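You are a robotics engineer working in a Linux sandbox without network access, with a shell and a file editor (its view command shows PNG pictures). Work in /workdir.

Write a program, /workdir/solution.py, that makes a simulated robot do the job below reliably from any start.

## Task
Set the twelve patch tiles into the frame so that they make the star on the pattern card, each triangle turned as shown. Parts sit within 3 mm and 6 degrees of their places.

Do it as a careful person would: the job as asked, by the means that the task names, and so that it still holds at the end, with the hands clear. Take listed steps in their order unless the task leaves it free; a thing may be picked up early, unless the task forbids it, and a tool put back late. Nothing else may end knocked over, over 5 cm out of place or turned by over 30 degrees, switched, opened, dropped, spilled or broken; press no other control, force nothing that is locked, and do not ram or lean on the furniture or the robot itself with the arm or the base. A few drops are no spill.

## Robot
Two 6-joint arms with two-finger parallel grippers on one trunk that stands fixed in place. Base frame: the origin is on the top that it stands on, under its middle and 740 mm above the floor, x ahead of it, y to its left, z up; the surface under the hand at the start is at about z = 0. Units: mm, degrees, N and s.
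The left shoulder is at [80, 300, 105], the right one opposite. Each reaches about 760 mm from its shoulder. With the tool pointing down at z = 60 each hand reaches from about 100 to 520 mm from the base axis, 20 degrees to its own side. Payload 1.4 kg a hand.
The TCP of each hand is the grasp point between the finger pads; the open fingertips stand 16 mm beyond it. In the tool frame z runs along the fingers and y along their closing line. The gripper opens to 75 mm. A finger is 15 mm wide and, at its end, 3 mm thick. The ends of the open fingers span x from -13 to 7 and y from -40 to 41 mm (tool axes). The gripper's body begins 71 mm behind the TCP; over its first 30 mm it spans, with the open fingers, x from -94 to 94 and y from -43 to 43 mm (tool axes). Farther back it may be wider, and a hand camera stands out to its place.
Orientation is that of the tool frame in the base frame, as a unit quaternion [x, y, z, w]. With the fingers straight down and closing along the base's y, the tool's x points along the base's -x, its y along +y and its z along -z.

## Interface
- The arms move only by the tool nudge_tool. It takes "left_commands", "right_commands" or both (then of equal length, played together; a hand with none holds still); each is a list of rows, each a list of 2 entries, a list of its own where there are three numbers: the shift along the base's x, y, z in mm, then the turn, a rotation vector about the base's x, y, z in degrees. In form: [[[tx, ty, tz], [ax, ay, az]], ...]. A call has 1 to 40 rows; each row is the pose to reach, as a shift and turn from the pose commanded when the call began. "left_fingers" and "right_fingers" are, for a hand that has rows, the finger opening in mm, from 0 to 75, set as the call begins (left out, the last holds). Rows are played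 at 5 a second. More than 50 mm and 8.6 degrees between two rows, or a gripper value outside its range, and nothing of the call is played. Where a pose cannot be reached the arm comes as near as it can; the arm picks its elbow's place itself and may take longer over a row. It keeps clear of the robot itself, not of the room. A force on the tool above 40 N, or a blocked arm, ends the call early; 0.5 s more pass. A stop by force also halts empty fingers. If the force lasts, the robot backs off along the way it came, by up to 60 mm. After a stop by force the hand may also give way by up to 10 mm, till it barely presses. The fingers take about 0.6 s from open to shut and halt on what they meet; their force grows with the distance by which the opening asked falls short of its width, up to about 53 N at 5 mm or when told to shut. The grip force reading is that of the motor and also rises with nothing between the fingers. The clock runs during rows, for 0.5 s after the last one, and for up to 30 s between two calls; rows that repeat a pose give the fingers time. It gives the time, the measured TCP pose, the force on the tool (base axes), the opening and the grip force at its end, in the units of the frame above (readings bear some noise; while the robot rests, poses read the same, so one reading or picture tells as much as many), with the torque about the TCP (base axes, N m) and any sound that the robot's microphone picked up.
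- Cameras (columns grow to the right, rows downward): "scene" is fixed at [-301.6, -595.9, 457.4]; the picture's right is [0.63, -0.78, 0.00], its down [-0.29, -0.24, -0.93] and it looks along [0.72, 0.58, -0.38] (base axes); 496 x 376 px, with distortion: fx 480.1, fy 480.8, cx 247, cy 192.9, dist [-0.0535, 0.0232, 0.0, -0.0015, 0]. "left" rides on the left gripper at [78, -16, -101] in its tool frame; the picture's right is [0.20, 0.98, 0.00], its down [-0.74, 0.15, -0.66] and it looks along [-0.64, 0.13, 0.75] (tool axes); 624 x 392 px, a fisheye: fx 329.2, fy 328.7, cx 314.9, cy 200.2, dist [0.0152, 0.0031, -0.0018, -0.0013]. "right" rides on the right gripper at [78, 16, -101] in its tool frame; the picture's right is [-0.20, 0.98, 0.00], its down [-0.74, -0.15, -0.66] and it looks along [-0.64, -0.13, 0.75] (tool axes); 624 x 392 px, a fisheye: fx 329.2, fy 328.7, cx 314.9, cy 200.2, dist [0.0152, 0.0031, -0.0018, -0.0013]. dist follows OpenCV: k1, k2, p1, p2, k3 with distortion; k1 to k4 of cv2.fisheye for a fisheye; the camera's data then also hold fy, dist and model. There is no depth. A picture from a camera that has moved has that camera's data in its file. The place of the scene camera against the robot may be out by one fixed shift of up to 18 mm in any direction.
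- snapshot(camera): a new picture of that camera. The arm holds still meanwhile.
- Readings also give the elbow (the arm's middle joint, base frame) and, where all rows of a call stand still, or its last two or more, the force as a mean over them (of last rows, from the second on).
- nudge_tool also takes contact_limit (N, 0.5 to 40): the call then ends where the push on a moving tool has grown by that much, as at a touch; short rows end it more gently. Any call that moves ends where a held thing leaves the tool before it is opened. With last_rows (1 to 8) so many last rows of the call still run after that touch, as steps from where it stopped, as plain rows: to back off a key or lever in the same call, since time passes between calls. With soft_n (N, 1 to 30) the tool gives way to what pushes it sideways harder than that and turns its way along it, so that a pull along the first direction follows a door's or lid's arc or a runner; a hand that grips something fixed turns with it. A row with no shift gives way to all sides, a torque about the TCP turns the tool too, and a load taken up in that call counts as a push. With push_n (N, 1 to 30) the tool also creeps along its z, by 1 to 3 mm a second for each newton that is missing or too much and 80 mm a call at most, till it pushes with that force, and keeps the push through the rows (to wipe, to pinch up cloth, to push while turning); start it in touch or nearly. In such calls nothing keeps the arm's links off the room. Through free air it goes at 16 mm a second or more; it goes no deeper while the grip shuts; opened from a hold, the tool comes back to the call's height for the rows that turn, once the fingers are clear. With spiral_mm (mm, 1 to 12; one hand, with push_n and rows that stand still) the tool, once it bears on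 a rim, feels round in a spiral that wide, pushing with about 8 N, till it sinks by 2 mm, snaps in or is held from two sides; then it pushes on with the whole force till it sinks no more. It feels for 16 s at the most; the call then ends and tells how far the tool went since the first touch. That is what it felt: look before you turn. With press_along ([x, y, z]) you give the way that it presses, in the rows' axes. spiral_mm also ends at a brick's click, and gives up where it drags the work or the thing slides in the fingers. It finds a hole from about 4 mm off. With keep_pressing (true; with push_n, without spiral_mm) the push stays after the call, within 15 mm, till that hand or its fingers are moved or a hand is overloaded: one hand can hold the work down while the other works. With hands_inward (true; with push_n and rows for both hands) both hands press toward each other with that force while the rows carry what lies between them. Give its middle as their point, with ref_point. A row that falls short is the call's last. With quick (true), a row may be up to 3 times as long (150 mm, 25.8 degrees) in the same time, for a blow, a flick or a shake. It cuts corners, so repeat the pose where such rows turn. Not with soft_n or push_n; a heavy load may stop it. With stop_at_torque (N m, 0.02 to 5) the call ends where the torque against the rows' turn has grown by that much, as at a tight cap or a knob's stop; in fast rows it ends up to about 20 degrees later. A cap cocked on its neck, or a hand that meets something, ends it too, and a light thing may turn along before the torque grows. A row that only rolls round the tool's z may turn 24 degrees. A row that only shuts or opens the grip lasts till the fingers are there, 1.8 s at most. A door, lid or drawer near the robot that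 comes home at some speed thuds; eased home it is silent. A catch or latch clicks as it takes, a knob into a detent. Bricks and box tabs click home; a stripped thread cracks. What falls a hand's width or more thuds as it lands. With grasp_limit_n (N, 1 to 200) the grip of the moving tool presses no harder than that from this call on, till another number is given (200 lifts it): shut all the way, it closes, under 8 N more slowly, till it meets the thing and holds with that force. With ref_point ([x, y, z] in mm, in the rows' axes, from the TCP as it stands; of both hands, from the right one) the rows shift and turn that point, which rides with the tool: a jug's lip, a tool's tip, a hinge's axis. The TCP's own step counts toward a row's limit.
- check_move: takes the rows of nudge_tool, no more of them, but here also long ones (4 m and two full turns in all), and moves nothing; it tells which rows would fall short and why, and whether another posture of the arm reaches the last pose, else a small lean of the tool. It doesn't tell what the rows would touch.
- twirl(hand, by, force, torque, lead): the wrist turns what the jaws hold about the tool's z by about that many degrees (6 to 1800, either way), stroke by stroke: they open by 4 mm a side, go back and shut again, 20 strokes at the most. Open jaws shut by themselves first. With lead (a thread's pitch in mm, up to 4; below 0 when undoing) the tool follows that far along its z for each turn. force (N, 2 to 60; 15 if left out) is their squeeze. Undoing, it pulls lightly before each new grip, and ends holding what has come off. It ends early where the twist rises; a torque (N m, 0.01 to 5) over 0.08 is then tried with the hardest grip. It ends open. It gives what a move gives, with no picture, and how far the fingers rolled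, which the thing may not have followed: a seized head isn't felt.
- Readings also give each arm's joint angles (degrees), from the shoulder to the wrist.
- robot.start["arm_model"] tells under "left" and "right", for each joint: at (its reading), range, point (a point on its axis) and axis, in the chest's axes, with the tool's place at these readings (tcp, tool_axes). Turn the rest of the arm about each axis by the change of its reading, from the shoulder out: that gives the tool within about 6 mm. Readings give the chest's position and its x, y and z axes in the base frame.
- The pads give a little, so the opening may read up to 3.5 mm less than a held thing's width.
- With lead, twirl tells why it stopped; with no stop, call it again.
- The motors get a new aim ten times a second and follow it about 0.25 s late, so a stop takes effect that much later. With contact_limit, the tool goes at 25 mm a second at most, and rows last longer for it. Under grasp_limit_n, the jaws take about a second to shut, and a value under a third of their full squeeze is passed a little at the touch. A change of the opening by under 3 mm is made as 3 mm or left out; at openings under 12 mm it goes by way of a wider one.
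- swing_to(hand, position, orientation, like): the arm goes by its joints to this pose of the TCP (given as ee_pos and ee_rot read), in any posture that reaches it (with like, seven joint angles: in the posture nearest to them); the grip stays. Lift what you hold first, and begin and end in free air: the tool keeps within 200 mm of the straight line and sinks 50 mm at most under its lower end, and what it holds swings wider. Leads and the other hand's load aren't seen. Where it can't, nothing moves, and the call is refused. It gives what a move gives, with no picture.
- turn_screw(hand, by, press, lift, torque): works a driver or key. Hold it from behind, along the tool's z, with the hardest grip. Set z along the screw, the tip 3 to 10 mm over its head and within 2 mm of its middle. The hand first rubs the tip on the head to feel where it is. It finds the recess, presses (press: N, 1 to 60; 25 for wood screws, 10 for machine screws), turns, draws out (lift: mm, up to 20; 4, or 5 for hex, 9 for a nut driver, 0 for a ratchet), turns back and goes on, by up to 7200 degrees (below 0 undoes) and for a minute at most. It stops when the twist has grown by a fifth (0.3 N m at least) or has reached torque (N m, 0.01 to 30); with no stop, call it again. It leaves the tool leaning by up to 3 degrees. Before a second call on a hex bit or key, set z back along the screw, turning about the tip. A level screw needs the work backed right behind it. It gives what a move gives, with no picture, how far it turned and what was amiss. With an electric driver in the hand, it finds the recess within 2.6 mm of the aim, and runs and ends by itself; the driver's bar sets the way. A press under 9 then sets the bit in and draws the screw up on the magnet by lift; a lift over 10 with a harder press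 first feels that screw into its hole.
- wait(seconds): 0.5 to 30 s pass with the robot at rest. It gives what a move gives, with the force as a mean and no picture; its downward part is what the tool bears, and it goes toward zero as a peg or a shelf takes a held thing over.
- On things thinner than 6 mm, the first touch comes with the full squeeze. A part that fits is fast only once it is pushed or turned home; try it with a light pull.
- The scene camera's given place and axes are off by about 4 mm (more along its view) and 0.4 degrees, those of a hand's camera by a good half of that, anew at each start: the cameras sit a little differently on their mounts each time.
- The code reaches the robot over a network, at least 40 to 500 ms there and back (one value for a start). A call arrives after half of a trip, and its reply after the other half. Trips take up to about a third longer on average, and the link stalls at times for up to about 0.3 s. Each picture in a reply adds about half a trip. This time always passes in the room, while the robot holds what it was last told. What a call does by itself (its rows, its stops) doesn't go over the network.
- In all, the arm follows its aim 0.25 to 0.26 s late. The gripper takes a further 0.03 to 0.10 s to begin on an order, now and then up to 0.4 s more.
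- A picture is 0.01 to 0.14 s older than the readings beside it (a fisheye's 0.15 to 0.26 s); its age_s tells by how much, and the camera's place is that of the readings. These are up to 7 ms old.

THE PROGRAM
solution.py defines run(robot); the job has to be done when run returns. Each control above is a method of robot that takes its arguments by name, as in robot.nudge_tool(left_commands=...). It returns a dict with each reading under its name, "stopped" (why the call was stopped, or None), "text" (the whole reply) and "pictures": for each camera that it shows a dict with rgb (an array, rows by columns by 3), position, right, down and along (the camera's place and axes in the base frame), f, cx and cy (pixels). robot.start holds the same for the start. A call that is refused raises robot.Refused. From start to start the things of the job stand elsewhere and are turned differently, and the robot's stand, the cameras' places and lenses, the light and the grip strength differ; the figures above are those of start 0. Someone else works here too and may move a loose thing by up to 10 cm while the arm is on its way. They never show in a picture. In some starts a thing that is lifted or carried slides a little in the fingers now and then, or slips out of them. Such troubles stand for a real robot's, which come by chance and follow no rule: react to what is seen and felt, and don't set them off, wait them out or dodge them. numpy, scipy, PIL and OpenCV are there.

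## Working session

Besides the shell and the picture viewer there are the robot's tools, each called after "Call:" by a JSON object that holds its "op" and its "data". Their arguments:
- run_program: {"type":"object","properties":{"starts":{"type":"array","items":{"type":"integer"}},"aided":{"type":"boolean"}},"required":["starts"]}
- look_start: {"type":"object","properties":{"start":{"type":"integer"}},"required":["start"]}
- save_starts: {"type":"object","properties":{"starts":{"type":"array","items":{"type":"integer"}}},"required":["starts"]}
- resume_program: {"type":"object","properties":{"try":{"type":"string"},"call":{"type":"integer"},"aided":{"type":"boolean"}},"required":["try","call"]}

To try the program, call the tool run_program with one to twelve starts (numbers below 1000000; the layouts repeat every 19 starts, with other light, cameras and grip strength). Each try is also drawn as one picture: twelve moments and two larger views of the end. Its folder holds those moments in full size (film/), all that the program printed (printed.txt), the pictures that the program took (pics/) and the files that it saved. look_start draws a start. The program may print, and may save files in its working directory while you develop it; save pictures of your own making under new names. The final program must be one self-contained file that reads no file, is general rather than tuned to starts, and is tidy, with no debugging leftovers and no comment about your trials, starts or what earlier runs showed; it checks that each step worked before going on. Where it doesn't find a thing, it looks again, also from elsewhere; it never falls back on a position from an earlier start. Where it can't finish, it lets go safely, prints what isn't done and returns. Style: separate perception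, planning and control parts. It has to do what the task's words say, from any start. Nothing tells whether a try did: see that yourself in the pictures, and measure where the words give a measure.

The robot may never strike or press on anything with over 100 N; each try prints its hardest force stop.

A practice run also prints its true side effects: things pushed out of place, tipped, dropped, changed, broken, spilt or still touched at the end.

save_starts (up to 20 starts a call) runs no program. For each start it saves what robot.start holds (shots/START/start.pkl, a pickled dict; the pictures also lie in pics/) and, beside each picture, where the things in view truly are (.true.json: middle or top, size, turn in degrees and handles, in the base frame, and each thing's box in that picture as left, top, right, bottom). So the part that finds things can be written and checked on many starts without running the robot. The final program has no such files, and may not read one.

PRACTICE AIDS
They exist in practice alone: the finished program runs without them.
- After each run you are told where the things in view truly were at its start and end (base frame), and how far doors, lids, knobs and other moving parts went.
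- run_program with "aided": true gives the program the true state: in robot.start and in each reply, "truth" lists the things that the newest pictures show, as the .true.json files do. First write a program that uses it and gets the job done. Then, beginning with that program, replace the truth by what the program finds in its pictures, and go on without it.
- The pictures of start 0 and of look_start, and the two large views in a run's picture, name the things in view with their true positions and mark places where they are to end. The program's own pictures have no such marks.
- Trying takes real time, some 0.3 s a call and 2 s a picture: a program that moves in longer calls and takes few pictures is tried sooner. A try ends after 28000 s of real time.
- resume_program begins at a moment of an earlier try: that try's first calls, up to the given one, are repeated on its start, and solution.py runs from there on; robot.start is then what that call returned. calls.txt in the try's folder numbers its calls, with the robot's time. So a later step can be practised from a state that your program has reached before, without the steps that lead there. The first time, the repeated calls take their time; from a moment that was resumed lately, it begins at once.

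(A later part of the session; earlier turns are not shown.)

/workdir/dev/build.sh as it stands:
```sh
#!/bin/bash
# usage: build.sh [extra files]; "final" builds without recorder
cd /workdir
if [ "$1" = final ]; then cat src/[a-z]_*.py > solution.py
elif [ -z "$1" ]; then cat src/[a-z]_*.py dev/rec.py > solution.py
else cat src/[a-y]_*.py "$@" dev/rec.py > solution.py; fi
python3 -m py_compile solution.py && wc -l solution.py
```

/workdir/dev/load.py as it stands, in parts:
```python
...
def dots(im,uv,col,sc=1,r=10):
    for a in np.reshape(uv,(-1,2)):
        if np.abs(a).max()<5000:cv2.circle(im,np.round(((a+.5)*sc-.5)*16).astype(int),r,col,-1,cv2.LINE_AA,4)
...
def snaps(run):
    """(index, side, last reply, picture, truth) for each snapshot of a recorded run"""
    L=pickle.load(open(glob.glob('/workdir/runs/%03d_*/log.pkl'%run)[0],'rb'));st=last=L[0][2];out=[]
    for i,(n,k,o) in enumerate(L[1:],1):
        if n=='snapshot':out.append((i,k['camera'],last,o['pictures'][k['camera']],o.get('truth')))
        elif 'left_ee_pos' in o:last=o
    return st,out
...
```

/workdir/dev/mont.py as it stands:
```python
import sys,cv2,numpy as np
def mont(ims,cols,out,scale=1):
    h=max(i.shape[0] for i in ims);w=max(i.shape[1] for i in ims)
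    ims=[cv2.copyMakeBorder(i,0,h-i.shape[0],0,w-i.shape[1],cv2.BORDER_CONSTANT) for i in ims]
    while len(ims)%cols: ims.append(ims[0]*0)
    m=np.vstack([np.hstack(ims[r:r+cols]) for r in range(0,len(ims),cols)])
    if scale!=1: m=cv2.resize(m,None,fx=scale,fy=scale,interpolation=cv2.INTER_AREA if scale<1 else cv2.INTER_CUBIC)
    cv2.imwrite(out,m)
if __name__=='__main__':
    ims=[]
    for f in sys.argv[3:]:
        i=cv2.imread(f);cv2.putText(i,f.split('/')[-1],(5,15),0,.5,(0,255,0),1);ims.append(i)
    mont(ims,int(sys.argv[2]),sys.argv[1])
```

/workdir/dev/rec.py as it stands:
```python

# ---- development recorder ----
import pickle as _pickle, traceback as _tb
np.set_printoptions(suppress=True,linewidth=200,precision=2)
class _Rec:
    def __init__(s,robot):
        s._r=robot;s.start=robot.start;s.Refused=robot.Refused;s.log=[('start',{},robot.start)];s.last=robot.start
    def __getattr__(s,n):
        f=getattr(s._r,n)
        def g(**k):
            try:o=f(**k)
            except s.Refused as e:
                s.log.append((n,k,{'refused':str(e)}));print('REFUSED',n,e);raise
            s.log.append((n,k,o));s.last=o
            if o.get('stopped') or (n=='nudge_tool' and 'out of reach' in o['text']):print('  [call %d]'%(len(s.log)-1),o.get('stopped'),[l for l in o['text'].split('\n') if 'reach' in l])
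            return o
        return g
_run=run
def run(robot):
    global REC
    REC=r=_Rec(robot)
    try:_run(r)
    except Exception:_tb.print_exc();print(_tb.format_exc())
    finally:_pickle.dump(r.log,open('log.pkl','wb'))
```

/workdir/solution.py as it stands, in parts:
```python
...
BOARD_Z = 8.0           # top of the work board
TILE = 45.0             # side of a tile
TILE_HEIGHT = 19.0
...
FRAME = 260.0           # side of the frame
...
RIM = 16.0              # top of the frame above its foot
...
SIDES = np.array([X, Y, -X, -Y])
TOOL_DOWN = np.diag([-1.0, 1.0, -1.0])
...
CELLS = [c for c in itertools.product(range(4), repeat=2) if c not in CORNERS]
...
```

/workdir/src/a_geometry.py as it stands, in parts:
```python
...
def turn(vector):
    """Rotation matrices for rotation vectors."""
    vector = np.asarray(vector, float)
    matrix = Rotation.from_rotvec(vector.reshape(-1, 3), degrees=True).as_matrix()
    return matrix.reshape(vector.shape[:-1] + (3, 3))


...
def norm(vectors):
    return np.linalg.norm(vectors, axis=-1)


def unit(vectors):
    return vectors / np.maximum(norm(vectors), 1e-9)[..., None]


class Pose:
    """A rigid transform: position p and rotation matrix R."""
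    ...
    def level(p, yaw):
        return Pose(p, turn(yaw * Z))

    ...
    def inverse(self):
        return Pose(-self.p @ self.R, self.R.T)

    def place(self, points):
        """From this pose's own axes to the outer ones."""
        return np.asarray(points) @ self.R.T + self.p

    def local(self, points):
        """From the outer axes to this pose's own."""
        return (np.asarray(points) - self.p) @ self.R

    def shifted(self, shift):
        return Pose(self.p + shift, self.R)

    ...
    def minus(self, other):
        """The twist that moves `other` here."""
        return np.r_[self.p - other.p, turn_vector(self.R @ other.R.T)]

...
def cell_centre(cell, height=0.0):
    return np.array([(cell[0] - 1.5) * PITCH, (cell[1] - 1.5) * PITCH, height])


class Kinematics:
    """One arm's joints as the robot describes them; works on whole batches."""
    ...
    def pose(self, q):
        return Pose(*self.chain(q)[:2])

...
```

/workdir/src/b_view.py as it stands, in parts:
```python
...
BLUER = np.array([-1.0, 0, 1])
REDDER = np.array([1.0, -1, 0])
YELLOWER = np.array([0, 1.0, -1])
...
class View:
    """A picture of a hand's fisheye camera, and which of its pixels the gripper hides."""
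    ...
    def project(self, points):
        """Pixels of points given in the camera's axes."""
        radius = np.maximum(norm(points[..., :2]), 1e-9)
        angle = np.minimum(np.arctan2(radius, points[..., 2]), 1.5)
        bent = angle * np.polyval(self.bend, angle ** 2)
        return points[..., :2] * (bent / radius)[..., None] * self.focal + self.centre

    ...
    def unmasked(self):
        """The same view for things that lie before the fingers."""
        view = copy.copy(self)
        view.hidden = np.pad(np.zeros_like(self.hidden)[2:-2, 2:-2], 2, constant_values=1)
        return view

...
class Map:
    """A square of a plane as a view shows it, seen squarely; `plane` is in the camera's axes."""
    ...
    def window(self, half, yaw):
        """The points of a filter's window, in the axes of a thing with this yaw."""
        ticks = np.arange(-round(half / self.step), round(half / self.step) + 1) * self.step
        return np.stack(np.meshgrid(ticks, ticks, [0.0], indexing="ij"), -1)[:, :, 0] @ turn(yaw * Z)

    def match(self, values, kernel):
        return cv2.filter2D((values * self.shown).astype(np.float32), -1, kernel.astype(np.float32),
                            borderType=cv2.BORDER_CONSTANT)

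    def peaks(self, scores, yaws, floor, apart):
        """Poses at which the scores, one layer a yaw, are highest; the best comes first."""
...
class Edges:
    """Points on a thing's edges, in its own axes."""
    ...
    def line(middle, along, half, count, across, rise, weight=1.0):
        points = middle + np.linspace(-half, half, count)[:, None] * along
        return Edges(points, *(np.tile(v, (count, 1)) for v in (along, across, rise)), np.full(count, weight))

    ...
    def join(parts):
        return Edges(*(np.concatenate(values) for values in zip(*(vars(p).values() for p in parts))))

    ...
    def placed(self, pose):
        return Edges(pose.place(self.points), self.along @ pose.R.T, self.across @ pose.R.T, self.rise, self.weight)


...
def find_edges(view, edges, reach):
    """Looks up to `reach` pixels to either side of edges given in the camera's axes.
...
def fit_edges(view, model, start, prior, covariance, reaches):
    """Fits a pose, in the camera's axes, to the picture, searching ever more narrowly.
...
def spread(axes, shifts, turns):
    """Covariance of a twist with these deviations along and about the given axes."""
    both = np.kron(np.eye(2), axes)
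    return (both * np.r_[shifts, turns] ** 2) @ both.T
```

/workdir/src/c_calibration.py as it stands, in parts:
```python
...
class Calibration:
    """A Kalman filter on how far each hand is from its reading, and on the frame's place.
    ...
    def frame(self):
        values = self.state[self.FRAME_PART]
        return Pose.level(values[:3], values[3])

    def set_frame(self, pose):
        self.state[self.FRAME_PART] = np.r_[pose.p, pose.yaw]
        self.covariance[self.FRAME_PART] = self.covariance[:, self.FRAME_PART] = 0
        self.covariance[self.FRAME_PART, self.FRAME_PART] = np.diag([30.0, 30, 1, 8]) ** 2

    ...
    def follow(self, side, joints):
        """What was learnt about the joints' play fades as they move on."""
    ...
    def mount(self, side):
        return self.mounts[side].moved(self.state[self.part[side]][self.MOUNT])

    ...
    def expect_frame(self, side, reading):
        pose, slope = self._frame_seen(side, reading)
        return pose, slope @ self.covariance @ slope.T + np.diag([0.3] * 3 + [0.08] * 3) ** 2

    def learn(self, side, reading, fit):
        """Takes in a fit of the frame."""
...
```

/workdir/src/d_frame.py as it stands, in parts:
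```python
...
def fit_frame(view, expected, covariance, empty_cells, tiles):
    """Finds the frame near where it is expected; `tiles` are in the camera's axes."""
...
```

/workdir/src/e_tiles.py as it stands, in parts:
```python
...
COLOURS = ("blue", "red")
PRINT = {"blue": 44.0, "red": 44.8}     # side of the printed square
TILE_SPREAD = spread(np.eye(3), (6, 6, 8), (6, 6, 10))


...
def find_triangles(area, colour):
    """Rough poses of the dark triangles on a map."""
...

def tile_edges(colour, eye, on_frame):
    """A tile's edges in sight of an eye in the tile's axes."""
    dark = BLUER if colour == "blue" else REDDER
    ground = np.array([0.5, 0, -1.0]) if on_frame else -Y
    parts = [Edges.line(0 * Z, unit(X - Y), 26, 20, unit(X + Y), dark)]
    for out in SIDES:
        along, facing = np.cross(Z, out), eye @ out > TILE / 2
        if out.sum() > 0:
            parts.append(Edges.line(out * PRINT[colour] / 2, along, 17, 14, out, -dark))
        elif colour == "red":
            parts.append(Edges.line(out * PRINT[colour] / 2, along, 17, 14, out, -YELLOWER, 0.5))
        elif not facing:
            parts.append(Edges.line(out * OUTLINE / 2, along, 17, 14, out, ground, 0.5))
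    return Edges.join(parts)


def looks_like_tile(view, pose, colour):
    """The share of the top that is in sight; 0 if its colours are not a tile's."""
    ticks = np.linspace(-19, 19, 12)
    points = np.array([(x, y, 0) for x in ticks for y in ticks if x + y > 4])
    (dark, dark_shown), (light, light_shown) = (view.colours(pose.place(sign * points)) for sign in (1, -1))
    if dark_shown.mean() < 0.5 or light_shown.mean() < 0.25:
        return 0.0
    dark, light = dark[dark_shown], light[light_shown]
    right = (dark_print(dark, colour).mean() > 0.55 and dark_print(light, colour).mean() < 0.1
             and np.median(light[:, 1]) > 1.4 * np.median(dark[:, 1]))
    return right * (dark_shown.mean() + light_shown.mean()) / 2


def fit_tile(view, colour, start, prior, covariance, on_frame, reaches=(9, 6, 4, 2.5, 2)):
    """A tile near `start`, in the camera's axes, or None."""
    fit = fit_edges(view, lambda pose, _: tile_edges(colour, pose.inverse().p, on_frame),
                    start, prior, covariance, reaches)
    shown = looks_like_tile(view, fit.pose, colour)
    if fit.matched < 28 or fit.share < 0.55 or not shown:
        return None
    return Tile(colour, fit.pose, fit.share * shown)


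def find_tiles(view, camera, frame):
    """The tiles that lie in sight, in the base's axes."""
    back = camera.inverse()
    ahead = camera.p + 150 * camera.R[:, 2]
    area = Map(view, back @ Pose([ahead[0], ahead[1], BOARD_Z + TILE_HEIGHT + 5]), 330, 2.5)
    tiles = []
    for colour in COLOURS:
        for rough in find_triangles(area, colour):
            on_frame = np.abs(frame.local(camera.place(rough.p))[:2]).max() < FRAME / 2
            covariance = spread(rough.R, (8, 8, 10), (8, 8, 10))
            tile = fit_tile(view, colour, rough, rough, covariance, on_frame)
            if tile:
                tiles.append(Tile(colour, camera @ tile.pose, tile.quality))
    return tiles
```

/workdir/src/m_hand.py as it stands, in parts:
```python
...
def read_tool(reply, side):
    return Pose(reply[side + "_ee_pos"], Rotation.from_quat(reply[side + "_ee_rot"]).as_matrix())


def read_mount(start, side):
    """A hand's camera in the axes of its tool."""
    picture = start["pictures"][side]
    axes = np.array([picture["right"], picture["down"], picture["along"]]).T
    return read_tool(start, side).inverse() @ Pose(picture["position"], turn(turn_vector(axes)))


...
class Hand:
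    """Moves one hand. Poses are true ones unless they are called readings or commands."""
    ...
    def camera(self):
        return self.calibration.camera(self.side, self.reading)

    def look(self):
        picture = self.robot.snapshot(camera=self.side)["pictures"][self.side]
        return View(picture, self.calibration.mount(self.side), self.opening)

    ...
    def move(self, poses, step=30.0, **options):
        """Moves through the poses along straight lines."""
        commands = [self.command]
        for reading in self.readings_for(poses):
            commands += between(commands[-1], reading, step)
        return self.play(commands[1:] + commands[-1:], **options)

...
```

```bash
cd /workdir/dev && cat > t7.py <<'EOF'
from load import *
import load,collections,os
st,S=snaps(5);H=('left','right');mounts={h:read_mount(st,h) for h in H}
kin={h:Kinematics(st,h) for h in H};cal=Calibration(kin,mounts);cal.set_frame(Pose([345,30,8]));cal.covariance[60:,60:]=np.eye(4)*.1
D=[]
for i,h,last,pic,tr in S:
    if 6<i<38:continue
    rd=read_tool(last,h);cal.follow(h,np.array(last[h+'_joint angles'])[kin[h].used])
    v=View(pic,mounts[h],last[h+'_gripper_width'])
    ex,cov=cal.expect_frame(h,rd);f=fit_frame(v,ex,cov,CELLS,[])
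    if not(f.share>.7 and f.matched>200):continue
    cal.learn(h,rd,f);cam=cal.camera(h,rd)
    for a in find_tiles(v,cam,cal.frame):
        T=min((x for x in tr if a.colour in x['name']),key=lambda x:norm(np.array(x['centre'])-a.pose.p))
        if a.quality>.75 and T['tilt']==0 and T['centre'][2] in(18,28) and norm(a.pose.p-T['centre']-9.5*Z)<12:
            D.append((v,cam,a.colour,Pose.level([*T['centre'][:2],T['centre'][2]+9.5],T['yaw']+180)))
print(len(D))
for gamma in(1,2.2):
  R=collections.defaultdict(list)
  for v0,cam,c,P in D:
    v=copy.copy(v0);v.rgb=(255*(v0.rgb/255)**gamma).astype(np.float32)
    P=cam.inverse()@P;onf=(cam@P).p[2]>30
    f=fit_edges(v,lambda p,_:tile_edges(c,p.inverse().p,onf),P,P,spread(P.R,(3,3,.01),(.01,.01,3)),(6,4,3,3,3))
    e=tile_edges(c,f.pose.inverse().p,onf);ep=e.placed(f.pose);tg,n,_,ok=find_edges(v,ep,3)
    px=v.project(ep.points);r=((tg-px)*n).sum(1);sc=((v.project(ep.points+.1*ep.across)-px)*n).sum(1)/.1
    eye=f.pose.inverse().p;out={}
    for nm,d in(('diag',unit(X+Y)),('+x',X),('+y',Y),('-x',-X),('-y',-Y)):
        m=ok&(e.across@d>.99)
        if m.sum()>6:out[nm]=(np.median(r[m]/sc[m]),np.median(sc[m]),eye@d>22.5)
    near='near' if norm(P.p)<215 else 'far'
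    for a in'xy':
        if '+'+a in out and '-'+a in out:R[c,'width',out['+'+a][2],out['-'+a][2],near].append(out['+'+a][0]+out['-'+a][0])
    if all(k in out for k in('diag','+x','+y')):R[c,'tri',int(out['+x'][2])+int(out['+y'][2]),near].append(out['+x'][0]+out['+y'][0]-2**.5*out['diag'][0])
  print('gamma',gamma)
  for k in sorted(R,key=str):print('  ',k,len(R[k]),round(np.mean(R[k]),2),round(np.std(R[k]),2))
EOF
python3 t7.py
```

```text
75
gamma 1
   ('blue', 'tri', 0, 'far') 15 -2.17 0.4
   ('blue', 'tri', 0, 'near') 2 -1.74 0.27
   ('blue', 'tri', 1, 'far') 15 0.5 0.65
   ('blue', 'tri', 2, 'far') 1 0.67 0.0
   ('blue', 'tri', 2, 'near') 4 1.21 0.11
   ('blue', 'width', np.False_, np.False_, 'far') 3 0.1 0.16
   ('blue', 'width', np.True_, np.False_, 'far') 17 0.17 0.33
   ('blue', 'width', np.True_, np.False_, 'near') 8 0.04 0.08
   ('red', 'tri', 0, 'far') 5 -2.23 1.02
   ('red', 'tri', 0, 'near') 16 -2.55 0.73
   ('red', 'tri', 1, 'far') 4 -1.14 0.74
   ('red', 'tri', 1, 'near') 6 -1.05 0.53
   ('red', 'tri', 2, 'far') 2 -0.19 0.6
   ('red', 'width', np.False_, np.False_, 'far') 1 -0.6 0.0
   ('red', 'width', np.False_, np.False_, 'near') 3 -1.02 0.51
   ('red', 'width', np.False_, np.True_, 'far') 13 -0.85 0.44
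   ('red', 'width', np.False_, np.True_, 'near') 37 -1.11 0.33
   ('red', 'width', np.True_, np.False_, 'far') 8 -0.96 0.4
   ('red', 'width', np.True_, np.False_, 'near') 7 -0.96 0.43
gamma 2.2
   ('blue', 'tri', 0, 'far') 15 0.11 0.57
   ('blue', 'tri', 0, 'near') 2 -0.4 0.18
   ('blue', 'tri', 1, 'far') 15 2.61 0.58
   ('blue', 'tri', 2, 'far') 1 2.97 0.0
   ('blue', 'tri', 2, 'near') 4 2.53 0.04
   ('blue', 'width', np.False_, np.False_, 'far') 3 -0.26 0.09
   ('blue', 'width', np.True_, np.False_, 'far') 17 0.5 0.45
   ('blue', 'width', np.True_, np.False_, 'near') 8 0.16 0.14
   ('red', 'tri', 0, 'far') 5 0.78 1.02
   ('red', 'tri', 0, 'near') 16 -0.82 1.25
   ('red', 'tri', 1, 'far') 4 -0.12 1.2
   ('red', 'tri', 1, 'near') 6 -1.36 0.67
   ('red', 'tri', 2, 'far') 2 0.92 2.7
   ('red', 'width', np.False_, np.False_, 'far') 1 -0.94 0.0
   ('red', 'width', np.False_, np.False_, 'near') 3 -0.86 0.25
   ('red', 'width', np.False_, np.True_, 'far') 13 -0.51 0.56
   ('red', 'width', np.False_, np.True_, 'near') 37 -0.81 0.57
   ('red', 'width', np.True_, np.False_, 'far') 8 -0.8 0.51
   ('red', 'width', np.True_, np.False_, 'near') 7 -0.74 0.56
```

```bash
cd /workdir/dev && python3 - <<'EOF'
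s=open('t7.py').read()
s=s[:s.index('for gamma in')]+'''
rows=[];sel=[]
for v,cam,c,P in D:
    P=cam.inverse()@P;onf=(cam@P).p[2]>30
    f=fit_edges(v,lambda p,_:tile_edges(c,p.inverse().p,onf),P,P,spread(P.R,(3,3,.01),(.01,.01,3)),(6,4,3,3,3))
    e=tile_edges(c,f.pose.inverse().p,onf);ep=e.placed(f.pose);tg,n,_,ok=find_edges(v,ep,3)
    px=v.project(ep.points);r=((tg-px)*n).sum(1);sc=((v.project(ep.points+.1*ep.across)-px)*n).sum(1)/.1
    eye=f.pose.inverse().p;out=[]
    for nm,d in(('diag',unit(X+Y)),('dark',X),('dark',Y),('light',-X),('light',-Y)):
        m=ok&(e.across@d>.99)
        if m.sum()>6:
            base=(e.points[m]@d).mean();out.append((nm,d,base+np.median(r[m]/sc[m]),np.median(sc[m]),(eye@d-base)/eye[2]))
    rows.append((c,out,f.pose.local(P.p)))
    if norm(P.p)<175:sel.append((v,f.pose,c))
import matplotlib;matplotlib.use('Agg');import matplotlib.pyplot as plt
'''
s=s.replace("import matplotlib;matplotlib.use('Agg');import matplotlib.pyplot as plt\n","")
s+='''
for c in COLOURS:
    keys={};A=[];b=[]
    def feats(nm,t,sc):
        if nm=='diag':return {'diag':1,'diag*t':t}
        k=nm+('_near' if t>0 else '_far');return {nm:1,k+'*t':t}
    R=[x for x in rows if x[0]==c]
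    for _,out,_ in R:
        for nm,d,x,sc,t in out:
            for k in feats(nm,t,sc):keys.setdefault(k,len(keys))
    N=len(keys)+2*len(R)
    for j,(_,out,off) in enumerate(R):
        for nm,d,x,sc,t in out:
            a=np.zeros(N);w=sc/.4
            for k,val in feats(nm,t,sc).items():a[keys[k]]=val
            a[len(keys)+2*j:len(keys)+2*j+2]=d[:2];A.append(a*w);b.append(x*w)
        for q in range(2):a=np.zeros(N);a[len(keys)+2*j+q]=1/1.5;A.append(a);b.append(off[q]/1.5)
    A=np.array(A);b=np.array(b);x=np.linalg.lstsq(A,b,rcond=None)[0];sd=np.sqrt(np.diag(np.linalg.pinv(A.T@A)))
    print(c,len(R),{k:(round(float(x[i]),2),round(float(sd[i]),2)) for k,i in keys.items()},np.std(A@x-b))
ims=[]
for v,P,c in sel[::max(1,len(sel)//8)][:8]:
    uv=v.project(P.p).astype(int);im=bgr(v,3);dots(im,v.project(P.place(np.vstack([sq(45,0,3),sq(45,-19,1)]))),(0,255,0),3,20)
    im=cv2.copyMakeBorder(im,240,240,240,240,0);ims.append(im[uv[1]*3:uv[1]*3+480,uv[0]*3:uv[0]*3+480])
mont(ims,4,'/tmp/m.png')
'''
open('t8.py','w').write(s)
EOF
python3 t8.py
```

```text
75
blue 38 {'diag': (-0.29, 0.26), 'diag*t': (0.28, 0.19), 'dark': (22.2, 0.24), 'dark_far*t': (1.47, 0.23), 'dark_near*t': (0.95, 0.28), 'light': (22.46, 0.28), 'light_far*t': (0.78, 0.28)} 0.5477979584022373
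red 37 {'diag': (-0.06, 0.28), 'diag*t': (0.98, 0.26), 'dark': (21.98, 0.24), 'dark_far*t': (1.84, 0.28), 'light': (22.33, 0.2), 'light_near*t': (1.93, 0.31), 'light_far*t': (1.77, 0.3), 'dark_near*t': (1.84, 0.38)} 0.5670334158117468
```

View /tmp/m.png

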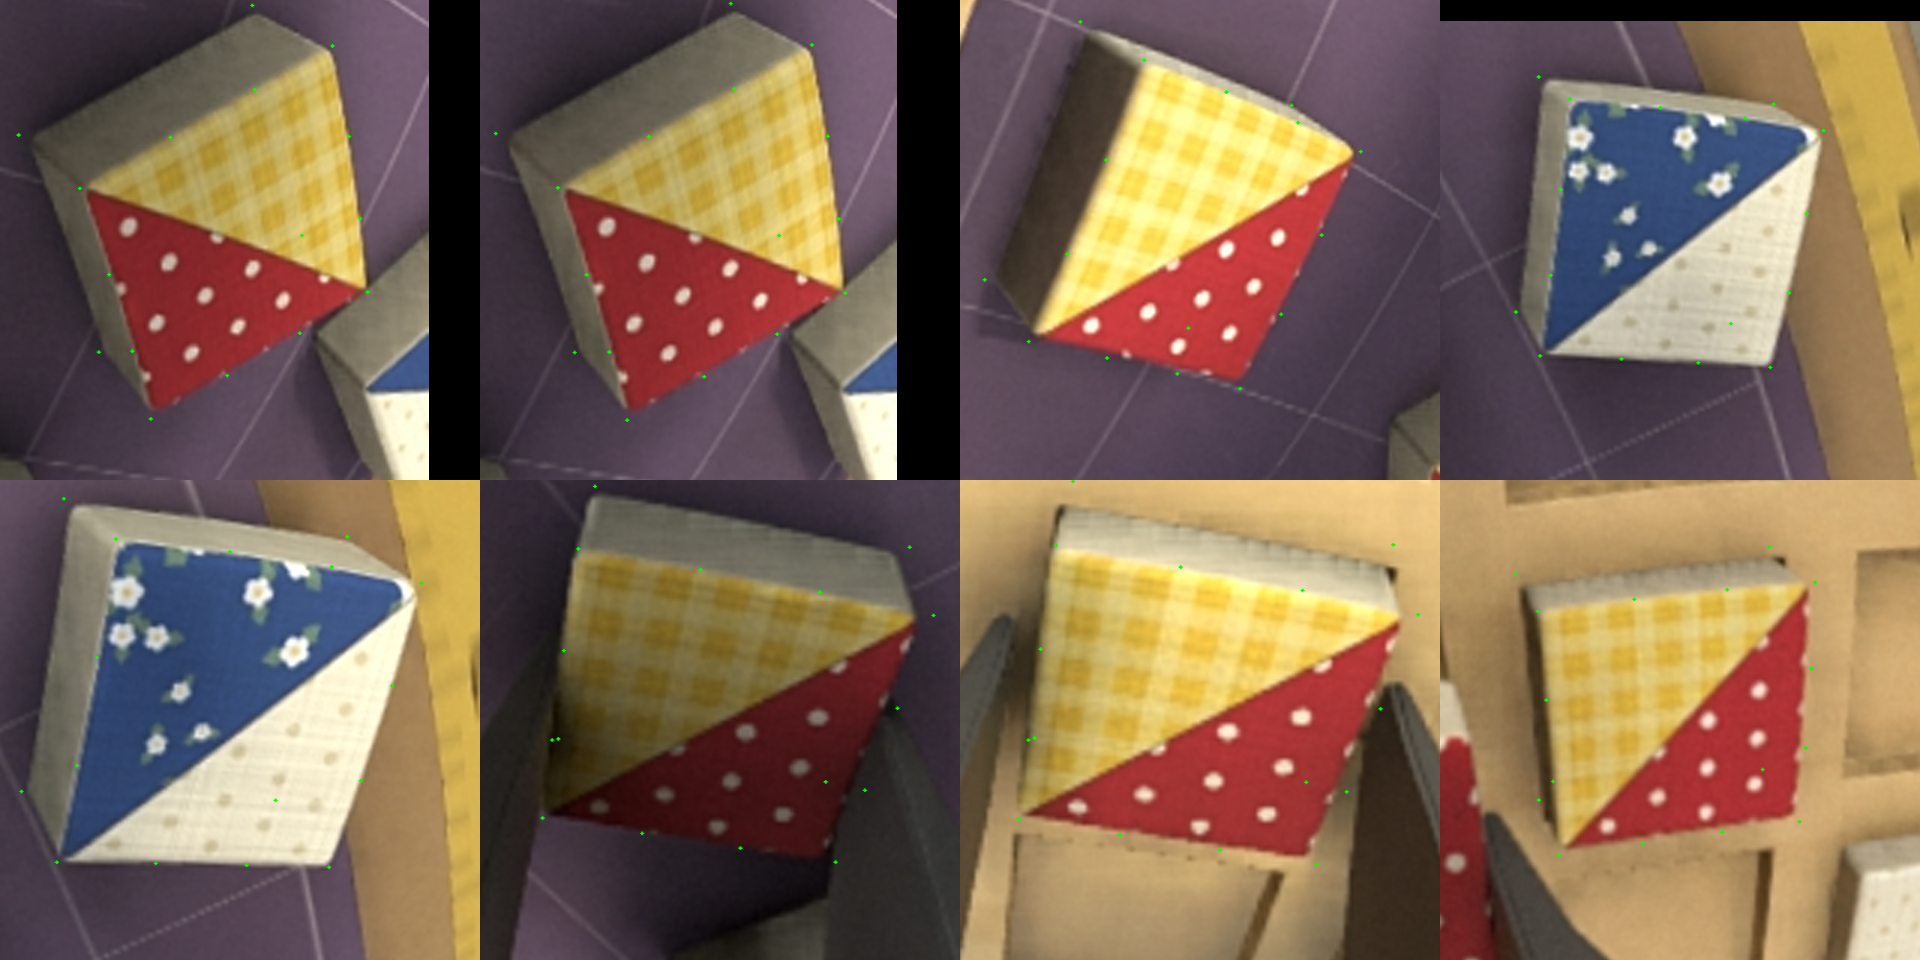

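```bash
cd /workdir && python3 - <<'EOF'
p='src/e_tiles.py';s=open(p).read()
s=s.replace('''PRINT = {"blue": 44.0, "red": 44.8}     # side of the printed square
TILE_SPREAD = spread(np.eye(3), (6, 6, 8), (6, 6, 10))
''','''PRINT = 44.2            # side of the dark triangle
ROUNDING = 1.0          # a tile's outline lies so far below its top
''')
a=s.index('def tile_edges');b=s.index('def looks_like_tile')
s=s[:a]+'''def tile_edges(colour, eye, on_frame, with_foot):
    """A tile's edges in sight of an eye in the tile's axes."""
    dark = BLUER if colour == "blue" else REDDER
    ground = np.array([0.5, 0, -1.0]) if on_frame else -Y
    parts = [Edges.line(0 * Z, unit(X - Y), 26, 20, unit(X + Y), dark)]
    for out in SIDES:
        along, beyond = np.cross(Z, out), eye @ out - TILE / 2
        if out.sum() > 0:
            parts.append(Edges.line(out * PRINT / 2 - Z * ROUNDING, along, 17, 14, out, -dark))
        elif colour == "red" or beyond < 0:
            rise = -YELLOWER if colour == "red" else ground
            parts.append(Edges.line(out * OUTLINE / 2 - Z * ROUNDING, along, 17, 14, out, rise, 0.5))
        if with_foot and beyond > 0.2 * eye[2]:
            parts.append(Edges.line(out * OUTLINE / 2 - Z * (TILE_HEIGHT - ROUNDING), along, 17, 10, out, ground, 0.5))
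    return Edges.join(parts)


'''+s[b:]
s=s.replace("covariance, on_frame, reaches","covariance, on_frame, with_foot, reaches").replace("pose.inverse().p, on_frame),","pose.inverse().p, on_frame, with_foot),")
s=s.replace("covariance, on_frame)\n","covariance, on_frame, False)\n")
open(p,'w').write(s)
EOF
cd dev && python3 - <<'EOF'
s=open('t7.py').read()
s=s[:s.index('for gamma in')].replace('+9.5]','+9]')+'''
for foot in(False,True):
  R=collections.defaultdict(list)
  for v,cam,c,P0 in D:
    P=cam.inverse()@P0;onf=P0.p[2]>30
    if foot and onf:continue
    f=fit_edges(v,lambda p,_:tile_edges(c,p.inverse().p,onf,foot),P,P,spread(P.R,(8,8,10),(8,8,10)),(9,6,4,2.5,2))
    T=cam@f.pose;ray=unit(P0.p-cam.p);side=unit(np.cross(ray,Z));d=T.minus(P0)
    R[c,norm(P.p)<215,bool(onf)].append([d[:3]@ray,d[:3]@side,d[3:]@side,d[3:]@np.cross(Z,side),d[5],f.share])
  for k in sorted(R,key=str):print(foot,k,len(R[k]),np.mean(R[k],0),np.std(R[k],0))
'''
open('t9.py','w').write(s)
EOF
python3 t9.py
```

```text
73
False ('blue', np.False_, False) 25 [-1.48 -0.96 -0.24 -0.08 -0.15  0.99] [2.61 0.72 0.7  0.76 0.72 0.02]
False ('blue', np.True_, False) 6 [-1.05 -1.72 -0.3   0.51  0.24  0.98] [0.41 0.37 0.16 0.42 0.56 0.03]
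False ('red', np.False_, False) 11 [ 0.46 -0.33  0.09 -0.01 -0.13  0.97] [1.99 0.2  0.38 0.56 0.46 0.03]
False ('red', np.False_, True) 3 [ 0.89 -0.09 -0.5  -0.01  0.53  1.  ] [0.15 0.07 0.1  0.42 0.16 0.01]
False ('red', np.True_, False) 15 [ 0.29 -0.55  0.19 -0.01 -0.14  0.95] [0.97 0.6  0.36 0.32 0.25 0.02]
False ('red', np.True_, True) 13 [ 1.63 -0.25 -0.17 -0.17  0.48  0.96] [1.1  0.24 0.49 0.44 0.14 0.03]
True ('blue', np.False_, False) 25 [ 0.55 -0.94  0.05 -0.19 -0.14  0.98] [1.02 0.7  0.35 0.48 0.44 0.02]
True ('blue', np.True_, False) 6 [-0.27 -1.86  0.16  0.21 -0.05  0.98] [0.44 0.21 0.22 0.22 0.28 0.02]
True ('red', np.False_, False) 11 [ 0.84 -0.28  0.12 -0.02 -0.1   0.95] [1.37 0.2  0.29 0.54 0.38 0.05]
True ('red', np.True_, False) 15 [ 0.24 -0.55  0.13 -0.01 -0.12  0.91] [0.99 0.59 0.26 0.31 0.27 0.05]
```

```bash
cd /workdir && grep -n -i "check_move" -A1 runs/003_start0/calls.txt runs/004_start0/calls.txt | cut -c1-300 | head -8; grep -h -i -E "short|itself|clear|posture" runs/003_start0/printed.txt runs/004_start0/printed.txt | cut -c1-420 | sort | uniq -c | sort -rn | head -12; python3 -c "
import pickle;s=pickle.load(open('shots/0/start.pkl','rb'));print(s['arm_model']['left']);print([k for k in s])"
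```

```text
      1 left hand out of reach, approached as far as the arm can: row 3 (row 3: joint 4 at its end (1 is at the shoulder); short by 25.0 mm and 0.0 degrees)
{'at': [0.21, 24.74, 0.0, 74.4, 80.65, 89.86, 0.4], 'range': [[-148.0, 173.0], [-88.0, 118.0], [0.0, 0.0], [2.0, 175.0], [-88.0, 88.0], [2.0, 178.0], [-118.0, 118.0]], 'point': [[60.0, 300.0, -40.9], [80.0, 299.9, 0.0], [80.0, 299.9, 0.0], [190.5, 299.5, 239.8], [441.9, 298.6, 260.1], [481.7, 298.5, 186.2], [442.3, 298.5, 150.8]], 'axis': [[0.0, 0.0, -1.0], [0.0036, 1.0, 0.0], [0.0, 0.0, 0.0], [0.0036, 1.0, 0.0], [0.0036, 1.0, 0.0], [1.0, -0.0036, 0.0036], [-0.0036, 0.0025, 1.0]], 'slides': [False, False, False, False, False, False, False], 'tcp': [398.8, 298.1, 19.6], 'tool_axes': [[-1.0, -0.0033, -0.0036], [-0.0033, 1.0, -0.0025], [0.0036, -0.0025, -1.0]]}
['stopped', 'text', 'clock', 'left_ee_pos', 'left_ee_rot', 'left_contact_force', 'left_wrist_torque', 'left_gripper_width', 'left_finger_force', 'left_joint angles', 'left_elbow', 'right_ee_pos', 'right_ee_rot', 'right_contact_force', 'right_wrist_torque', 'right_gripper_width', 'right_finger_force', 'right_joint angles', 'right_elbow', 'chest position', 'chest axes', 'pictures', 'arm_model']
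```

```bash
cd /workdir && grep -n "check" runs/004_start0/solution.py runs/003_start0/solution.py | cut -c1-260; head -c 2500 runs/004_start0/printed.txt
```

```text
left t 1.0 cmd [398.9 298.3 124.5] err [ 0.  -0.1  0.1] [-0.1 -0.  -0. ] dq [ 0. -0. -0. -0.  0. -0.] None [-0.5, -1.0, 0.1] 75.0
left t 2.8 cmd [398.9 298.3 124.5] err [ 0.  -0.1  0.1] [-0.1 -0.  -0. ] dq [ 0. -0. -0. -0.  0. -0.] None [0.0, -0.4, -0.1] 75.0
left t 4.5 cmd [300. 300. 130.] err [-1.3  0.3  0.1] [-0.1  0.1 -0.1] dq [-0.1 -0.1  0.2  0.  -0.1 -0.2] None [-0.8, -0.7, -0.5] 75.0
left t 6.1 cmd [220. 300. 130.] err [ 1.5 -0.2 -0.3] [-0.1 -0.1 -0.2] dq [-0.1  0.2 -0.1 -0.3 -0.1 -0.3] None [1.8, 0.5, 1.1] 75.0
left t 7.9 cmd [250. 200. 130.] err [-0.2 -1.3  0.9] [-0.5  0.1 -0.3] dq [-0.1 -0.  -0.1  0.  -0.5 -0.4] None [1.8, 0.3, -0.1] 75.0
left t 10.6 cmd [303.9 158.6 102.7] err [-0.7 -0.  -0.3] [0.1 0.3 0.1] dq [-0.   0.3 -0.1  0.2 -0.1  0.1] None [-1.6, 1.3, -1.2] 75.0
left t 13.0 cmd [220.8 140.8 113.1] err [ 0.1 -0.3 -0.1] [-0.2  0.2  0. ] dq [-0.1  0.   0.  -0.  -0.3 -0.3] None [1.0, -1.2, 1.0] 75.0
left t 15.0 cmd [278.7  68.8  80.7] err [-1.3 -0.7 -0. ] [0.1 0.  0.1] dq [ 0.3 -0.1  0.1  0.1  0.   0.3] None [-0.4, 1.6, -0.8] 75.0
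left t 17.1 cmd [257.7  23.  130. ] err [-0.1  0.1  0.4] [ 0.1 -0.1 -0.1] dq [ 0.1 -0.1  0.  -0.   0.2 -0. ] None [-3.2, 3.5, -2.7] 75.0
left t 21.9 cmd [345.9 146.4 119. ] err [-0.2  0.1 -0. ] [0.4 0.2 0.2] dq [ 0.1  0.3 -0.3  0.4  0.2  0.3] None [2.0, -1.1, 0.8] 75.0
left t 27.9 cmd [223.3  86.9 106.7] err [-0.   0.4 -0.2] [ 0.1  0.3 -0.3] dq [-0.1  0.2 -0.1  0.1 -0.1 -0.3] None [0.8, 0.2, -0.4] 75.0
left t 33.6 cmd [394.1 102.3  90.8] err [-0.8 -0.   0.5] [0.  0.3 0.2] dq [ 0.   0.1 -0.2  0.3 -0.1  0.1] None [-1.2, 2.1, -0.9] 75.0
SKIP [321.99413512  82.61333227 130.24241662] [ 38.90177426  40.38057735  58.73082411  88.58744579  96.40045819
 -39.48499887]
left t 35.6 cmd [358.5 148.9  85.3] err [ 0.1 -0.5 -0.3] [0.3 0.2 0.2] dq [ 0.1  0.4 -0.4  0.2  0.2  0.3] None [3.0, -1.6, 0.0] 75.0
left t 38.2 cmd [255.2 -20.4 138.4] err [ 0.7  0.1 -0.4] [ 0.   0.1 -0.3] dq [-0.1  0.1 -0.1  0.1 -0.  -0.4] None [1.2, -1.4, 0.8] 75.0
left t 40.7 cmd [314.1  25.8  70.6] err [-0.   0.7  1.1] [ 0.1 -0.  -0.4] dq [-0.1 -0.2 -0.   0.2 -0.1 -0.4] None [-0.5, -0.4, 1.4] 75.0
left t 45.3 cmd [402.9  61.5 117.2] err [-0.3 -0.3 -1.3] [ 0.1 -0.1 -0.3] dq [ 0.1 -0.1  0.5 -0.4  0.1 -0.3] None [-0.1, -0.9, -0.9] 75.0
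left t 51.0 cmd [266.6 144.4  86.9] err [-0.6  0.6 -0. ] [0.3 0.4 0.2] dq [-0.1  0.3 -0.3  0.4 -0.1  0.1] None [1.1, 0.8, 0.1] 75.0
left t 56.8 cmd [360.2   2.9 101.7] err [-0.5  0.4 -0.3] [ 0.1  0.2 -0.4] dq [ 0.   0.1 -0.1  0.
```

```bash
cd /workdir && cat >> src/d_frame.py <<'EOF'
def find_frames(view, camera):
    """Rough poses, in the camera's axes, of pale squares of the frame's size on the purple board."""
    area = Map(view, camera.inverse() @ Pose([camera.p[0] + 150, camera.p[1], BOARD_Z + RIM]), 480, 6)
    board = area.rgb[..., 1] < 0.435 * (area.rgb[..., 0] + area.rgb[..., 2])
    yaws, scores = np.arange(-45, 45, 5), []
    for yaw in yaws:
        out = np.abs(area.window(230, yaw)).max(-1) - FRAME / 2
        around, inside = (out > 0) & (out < 25), out < 0
        scores.append(area.match(board, around / around.sum() - 2 * inside / inside.sum()))
    return area.peaks(scores, yaws, 0.15, 40)[:4]


EOF
cat >> src/e_tiles.py <<'EOF'


def find_held_tile(view, mount, colour, expected, on_frame):
    """The pose of the tile between the fingers in the tool's axes, or None."""
    view, back = view.unmasked(), mount.inverse()
    prior = back @ expected
    covariance = spread(back.R, (8, 1.5, 8), (0.7, 12, 0.7))
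    tile = fit_tile(view, colour, prior, prior, covariance, on_frame, True, (14, 9, 6, 4, 2.5, 2))
    if tile is None:
        for rough in find_triangles(Map(view, prior, 60, 2.0), colour):
            tile = tile or fit_tile(view, colour, rough, prior, covariance, on_frame, True, (20, 14, 9, 6, 4, 2.5, 2))
    return mount @ tile.pose if tile else None


EOF
sed -i 's/fit.share < 0.55/fit.share < 0.72/' src/e_tiles.py
cat > src/f_card.py <<'EOF'
# =============================================================================
# Perception: the pattern card
# =============================================================================

CARD_LEAN = 25.0        # it leans back by about this much


@dataclass
class Card:
    """The pose is that of the printed block: x up the card, y to its left, z out of its face."""
    pose: Pose
    pattern: dict       # for each cell, the tile's colour and its quarter turns

    def clearance(self, points):
        """How far points are before the card; it is taken as a wall with sloping flanks."""
        local = self.pose.local(points)
        return local[..., 2] + np.maximum(0, np.maximum(local[..., 1] - 300, -170 - local[..., 1]))


def patch_pose(cell, turns):
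    return Pose.level(cell_centre(cell), 90 * turns)


def lay_grid(spots):
    """For each cell the index of the spot that lies in it, for the grid that takes in most spots."""
    grid = np.array([np.r_[cell_centre(cell)[:2], 1] for cell in CELLS])
    best = {}
    for spot, anchor in itertools.product(spots, grid):
        places = grid[:, :2] + spot - anchor[:2]
        for _ in range(3):
            apart = norm(places[:, None] - spots)
            hit = apart.min(1) < 18
            if hit.sum() < 6:
                break
            places = grid @ np.linalg.lstsq(grid[hit], spots[apart.argmin(1)[hit]], rcond=None)[0]
        if hit.sum() > len(best):
            best = {cell: index for cell, index, ok in zip(CELLS, apart.argmin(1), hit) if ok}
    return best


def patch_edges(colour):
    dark = BLUER if colour == "blue" else REDDER
    legs = [Edges.line(out * TILE / 2, np.cross(Z, out), 16, 8, out, -dark) for out in (X, Y)]
    return Edges.join(legs + [Edges.line(0 * Z, unit(X - Y), 24, 12, unit(X + Y), dark)])


def read_block(view, plane):
    """The card near a plane, all in the camera's axes, or None if its block can't be read whole."""
    area = Map(view, plane, 400, 2.5)
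    patches = [(colour, plane.inverse() @ pose) for colour in COLOURS for pose in find_triangles(area, colour)]
    found = lay_grid(np.array([pose.p[:2] for _, pose in patches])) if patches else {}
    if len(found) < 11:
        return None
    middle = np.mean([patches[i][1].p - cell_centre(cell) for cell, i in found.items()], 0)
    edges = Edges.join([patch_edges(patches[i][0]).placed(patch_pose(cell, round(patches[i][1].yaw / 90)))
                        for cell, i in found.items()])
    rough = plane @ Pose(middle)
    fit = fit_edges(view, lambda *_: edges, rough, rough, spread(rough.R, (40, 40, 60), (10, 6, 8)),
                    (14, 9, 6, 4, 2.5, 2))
    pattern = {}
    for cell in CELLS:
        kinds = [(colour, turns) for colour in COLOURS for turns in range(4)
                 if looks_like_tile(view, fit.pose @ patch_pose(cell, turns), colour) > 0.7]
        if len(kinds) != 1:
            return None
        pattern[cell] = kinds[0]
    return Card(fit.pose, pattern) if fit.share > 0.7 else None


def read_card(view, camera, frame):
    """The card that stands behind the frame, in the base's axes, or None."""
    for distance in (280, 340, 220, 420):
        plane = Pose([frame.p[0] + distance, frame.p[1], 120], turn((CARD_LEAN - 90) * Y))
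        card = read_block(view, camera.inverse() @ plane)
        if card:
            return Card(camera @ card.pose, card.pattern)
    return None


EOF
cat > dev/e4.py <<'EOF'
def run(robot):
    H=('left','right');st=robot.start
    kin={h:Kinematics(st,h) for h in H};cal=Calibration(kin,{h:read_mount(st,h) for h in H})
    def down(p,yaw,pitch=0):return Pose(p,turn(yaw*Z)@turn(-pitch*Y)@TOOL_DOWN)
    known=False
    def see(a):
        nonlocal known
        v=a.look()
        if not known:
            for rough in find_frames(v,a.camera):
                f=fit_frame(v,rough,spread(rough.R,(30,30,15),(5,5,8)),CELLS,[]);print('cand',(a.camera@rough).p,f.matched,f.share)
                if f.share>.7 and f.matched>200:
                    P=a.camera@f.pose;cal.set_frame(Pose.level([*P.p[:2],BOARD_Z],P.yaw));cal.learn(a.side,a.reading,f);known=True;break
        else:
            ex,cov=cal.expect_frame(a.side,a.reading);f=fit_frame(v,ex,cov,CELLS,[]);b=a.pose
            if f.share>.7 and f.matched>120:cal.learn(a.side,a.reading,f)
            print(len(robot.log)-1,a.side,f.matched,round(f.share,2),'lag',a.command.minus(a.reading),'err',a.pose.minus(a.reading),'innov',a.pose.minus(b)[:3])
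        return v
    for h,sg in(('left',1),('right',-1)):
        a=Hand(robot,h,cal)
        a.move([down([330,sg*280,125],0)],fingers=0)
        a.move([down([250,sg*150,130],-sg*30)]);see(a)
        a.move([down([330,sg*150,110],-sg*80)]);see(a)
        a.move([down([330,sg*220,150],0,40)]);v=see(a);c=read_card(v,a.camera,cal.frame);print(c and (c.pose.p,c.pattern))
        for az,r,pitch in((-30,290,0),(20,300,0),(25,190,-15),(-30,190,-15)):
            a.move([down([60+r*np.cos(np.radians(az)),sg*(300+r*np.sin(np.radians(az))),125],sg*az,pitch)]);see(a)
        if h=='left' and abs(st['left_ee_pos'][0]-398.9)<.06:
            for r in(90,105,120,135,150,170):
                for pitch in(-20,-10,0,10,20):
                    for yaw in(0,30,60,90,110):
                        P=down([60+r,300,75],yaw,pitch);rows=[q.minus(a.command).reshape(2,3).tolist() for q in(P,P.shifted(-44*Z))]
                        o=robot.check_move(left_commands=rows)
            print(o)
        a.move([down([300,sg*340,120],0)])
EOF
dev/build.sh dev/e4.py
```

```text
875 solution.py
```

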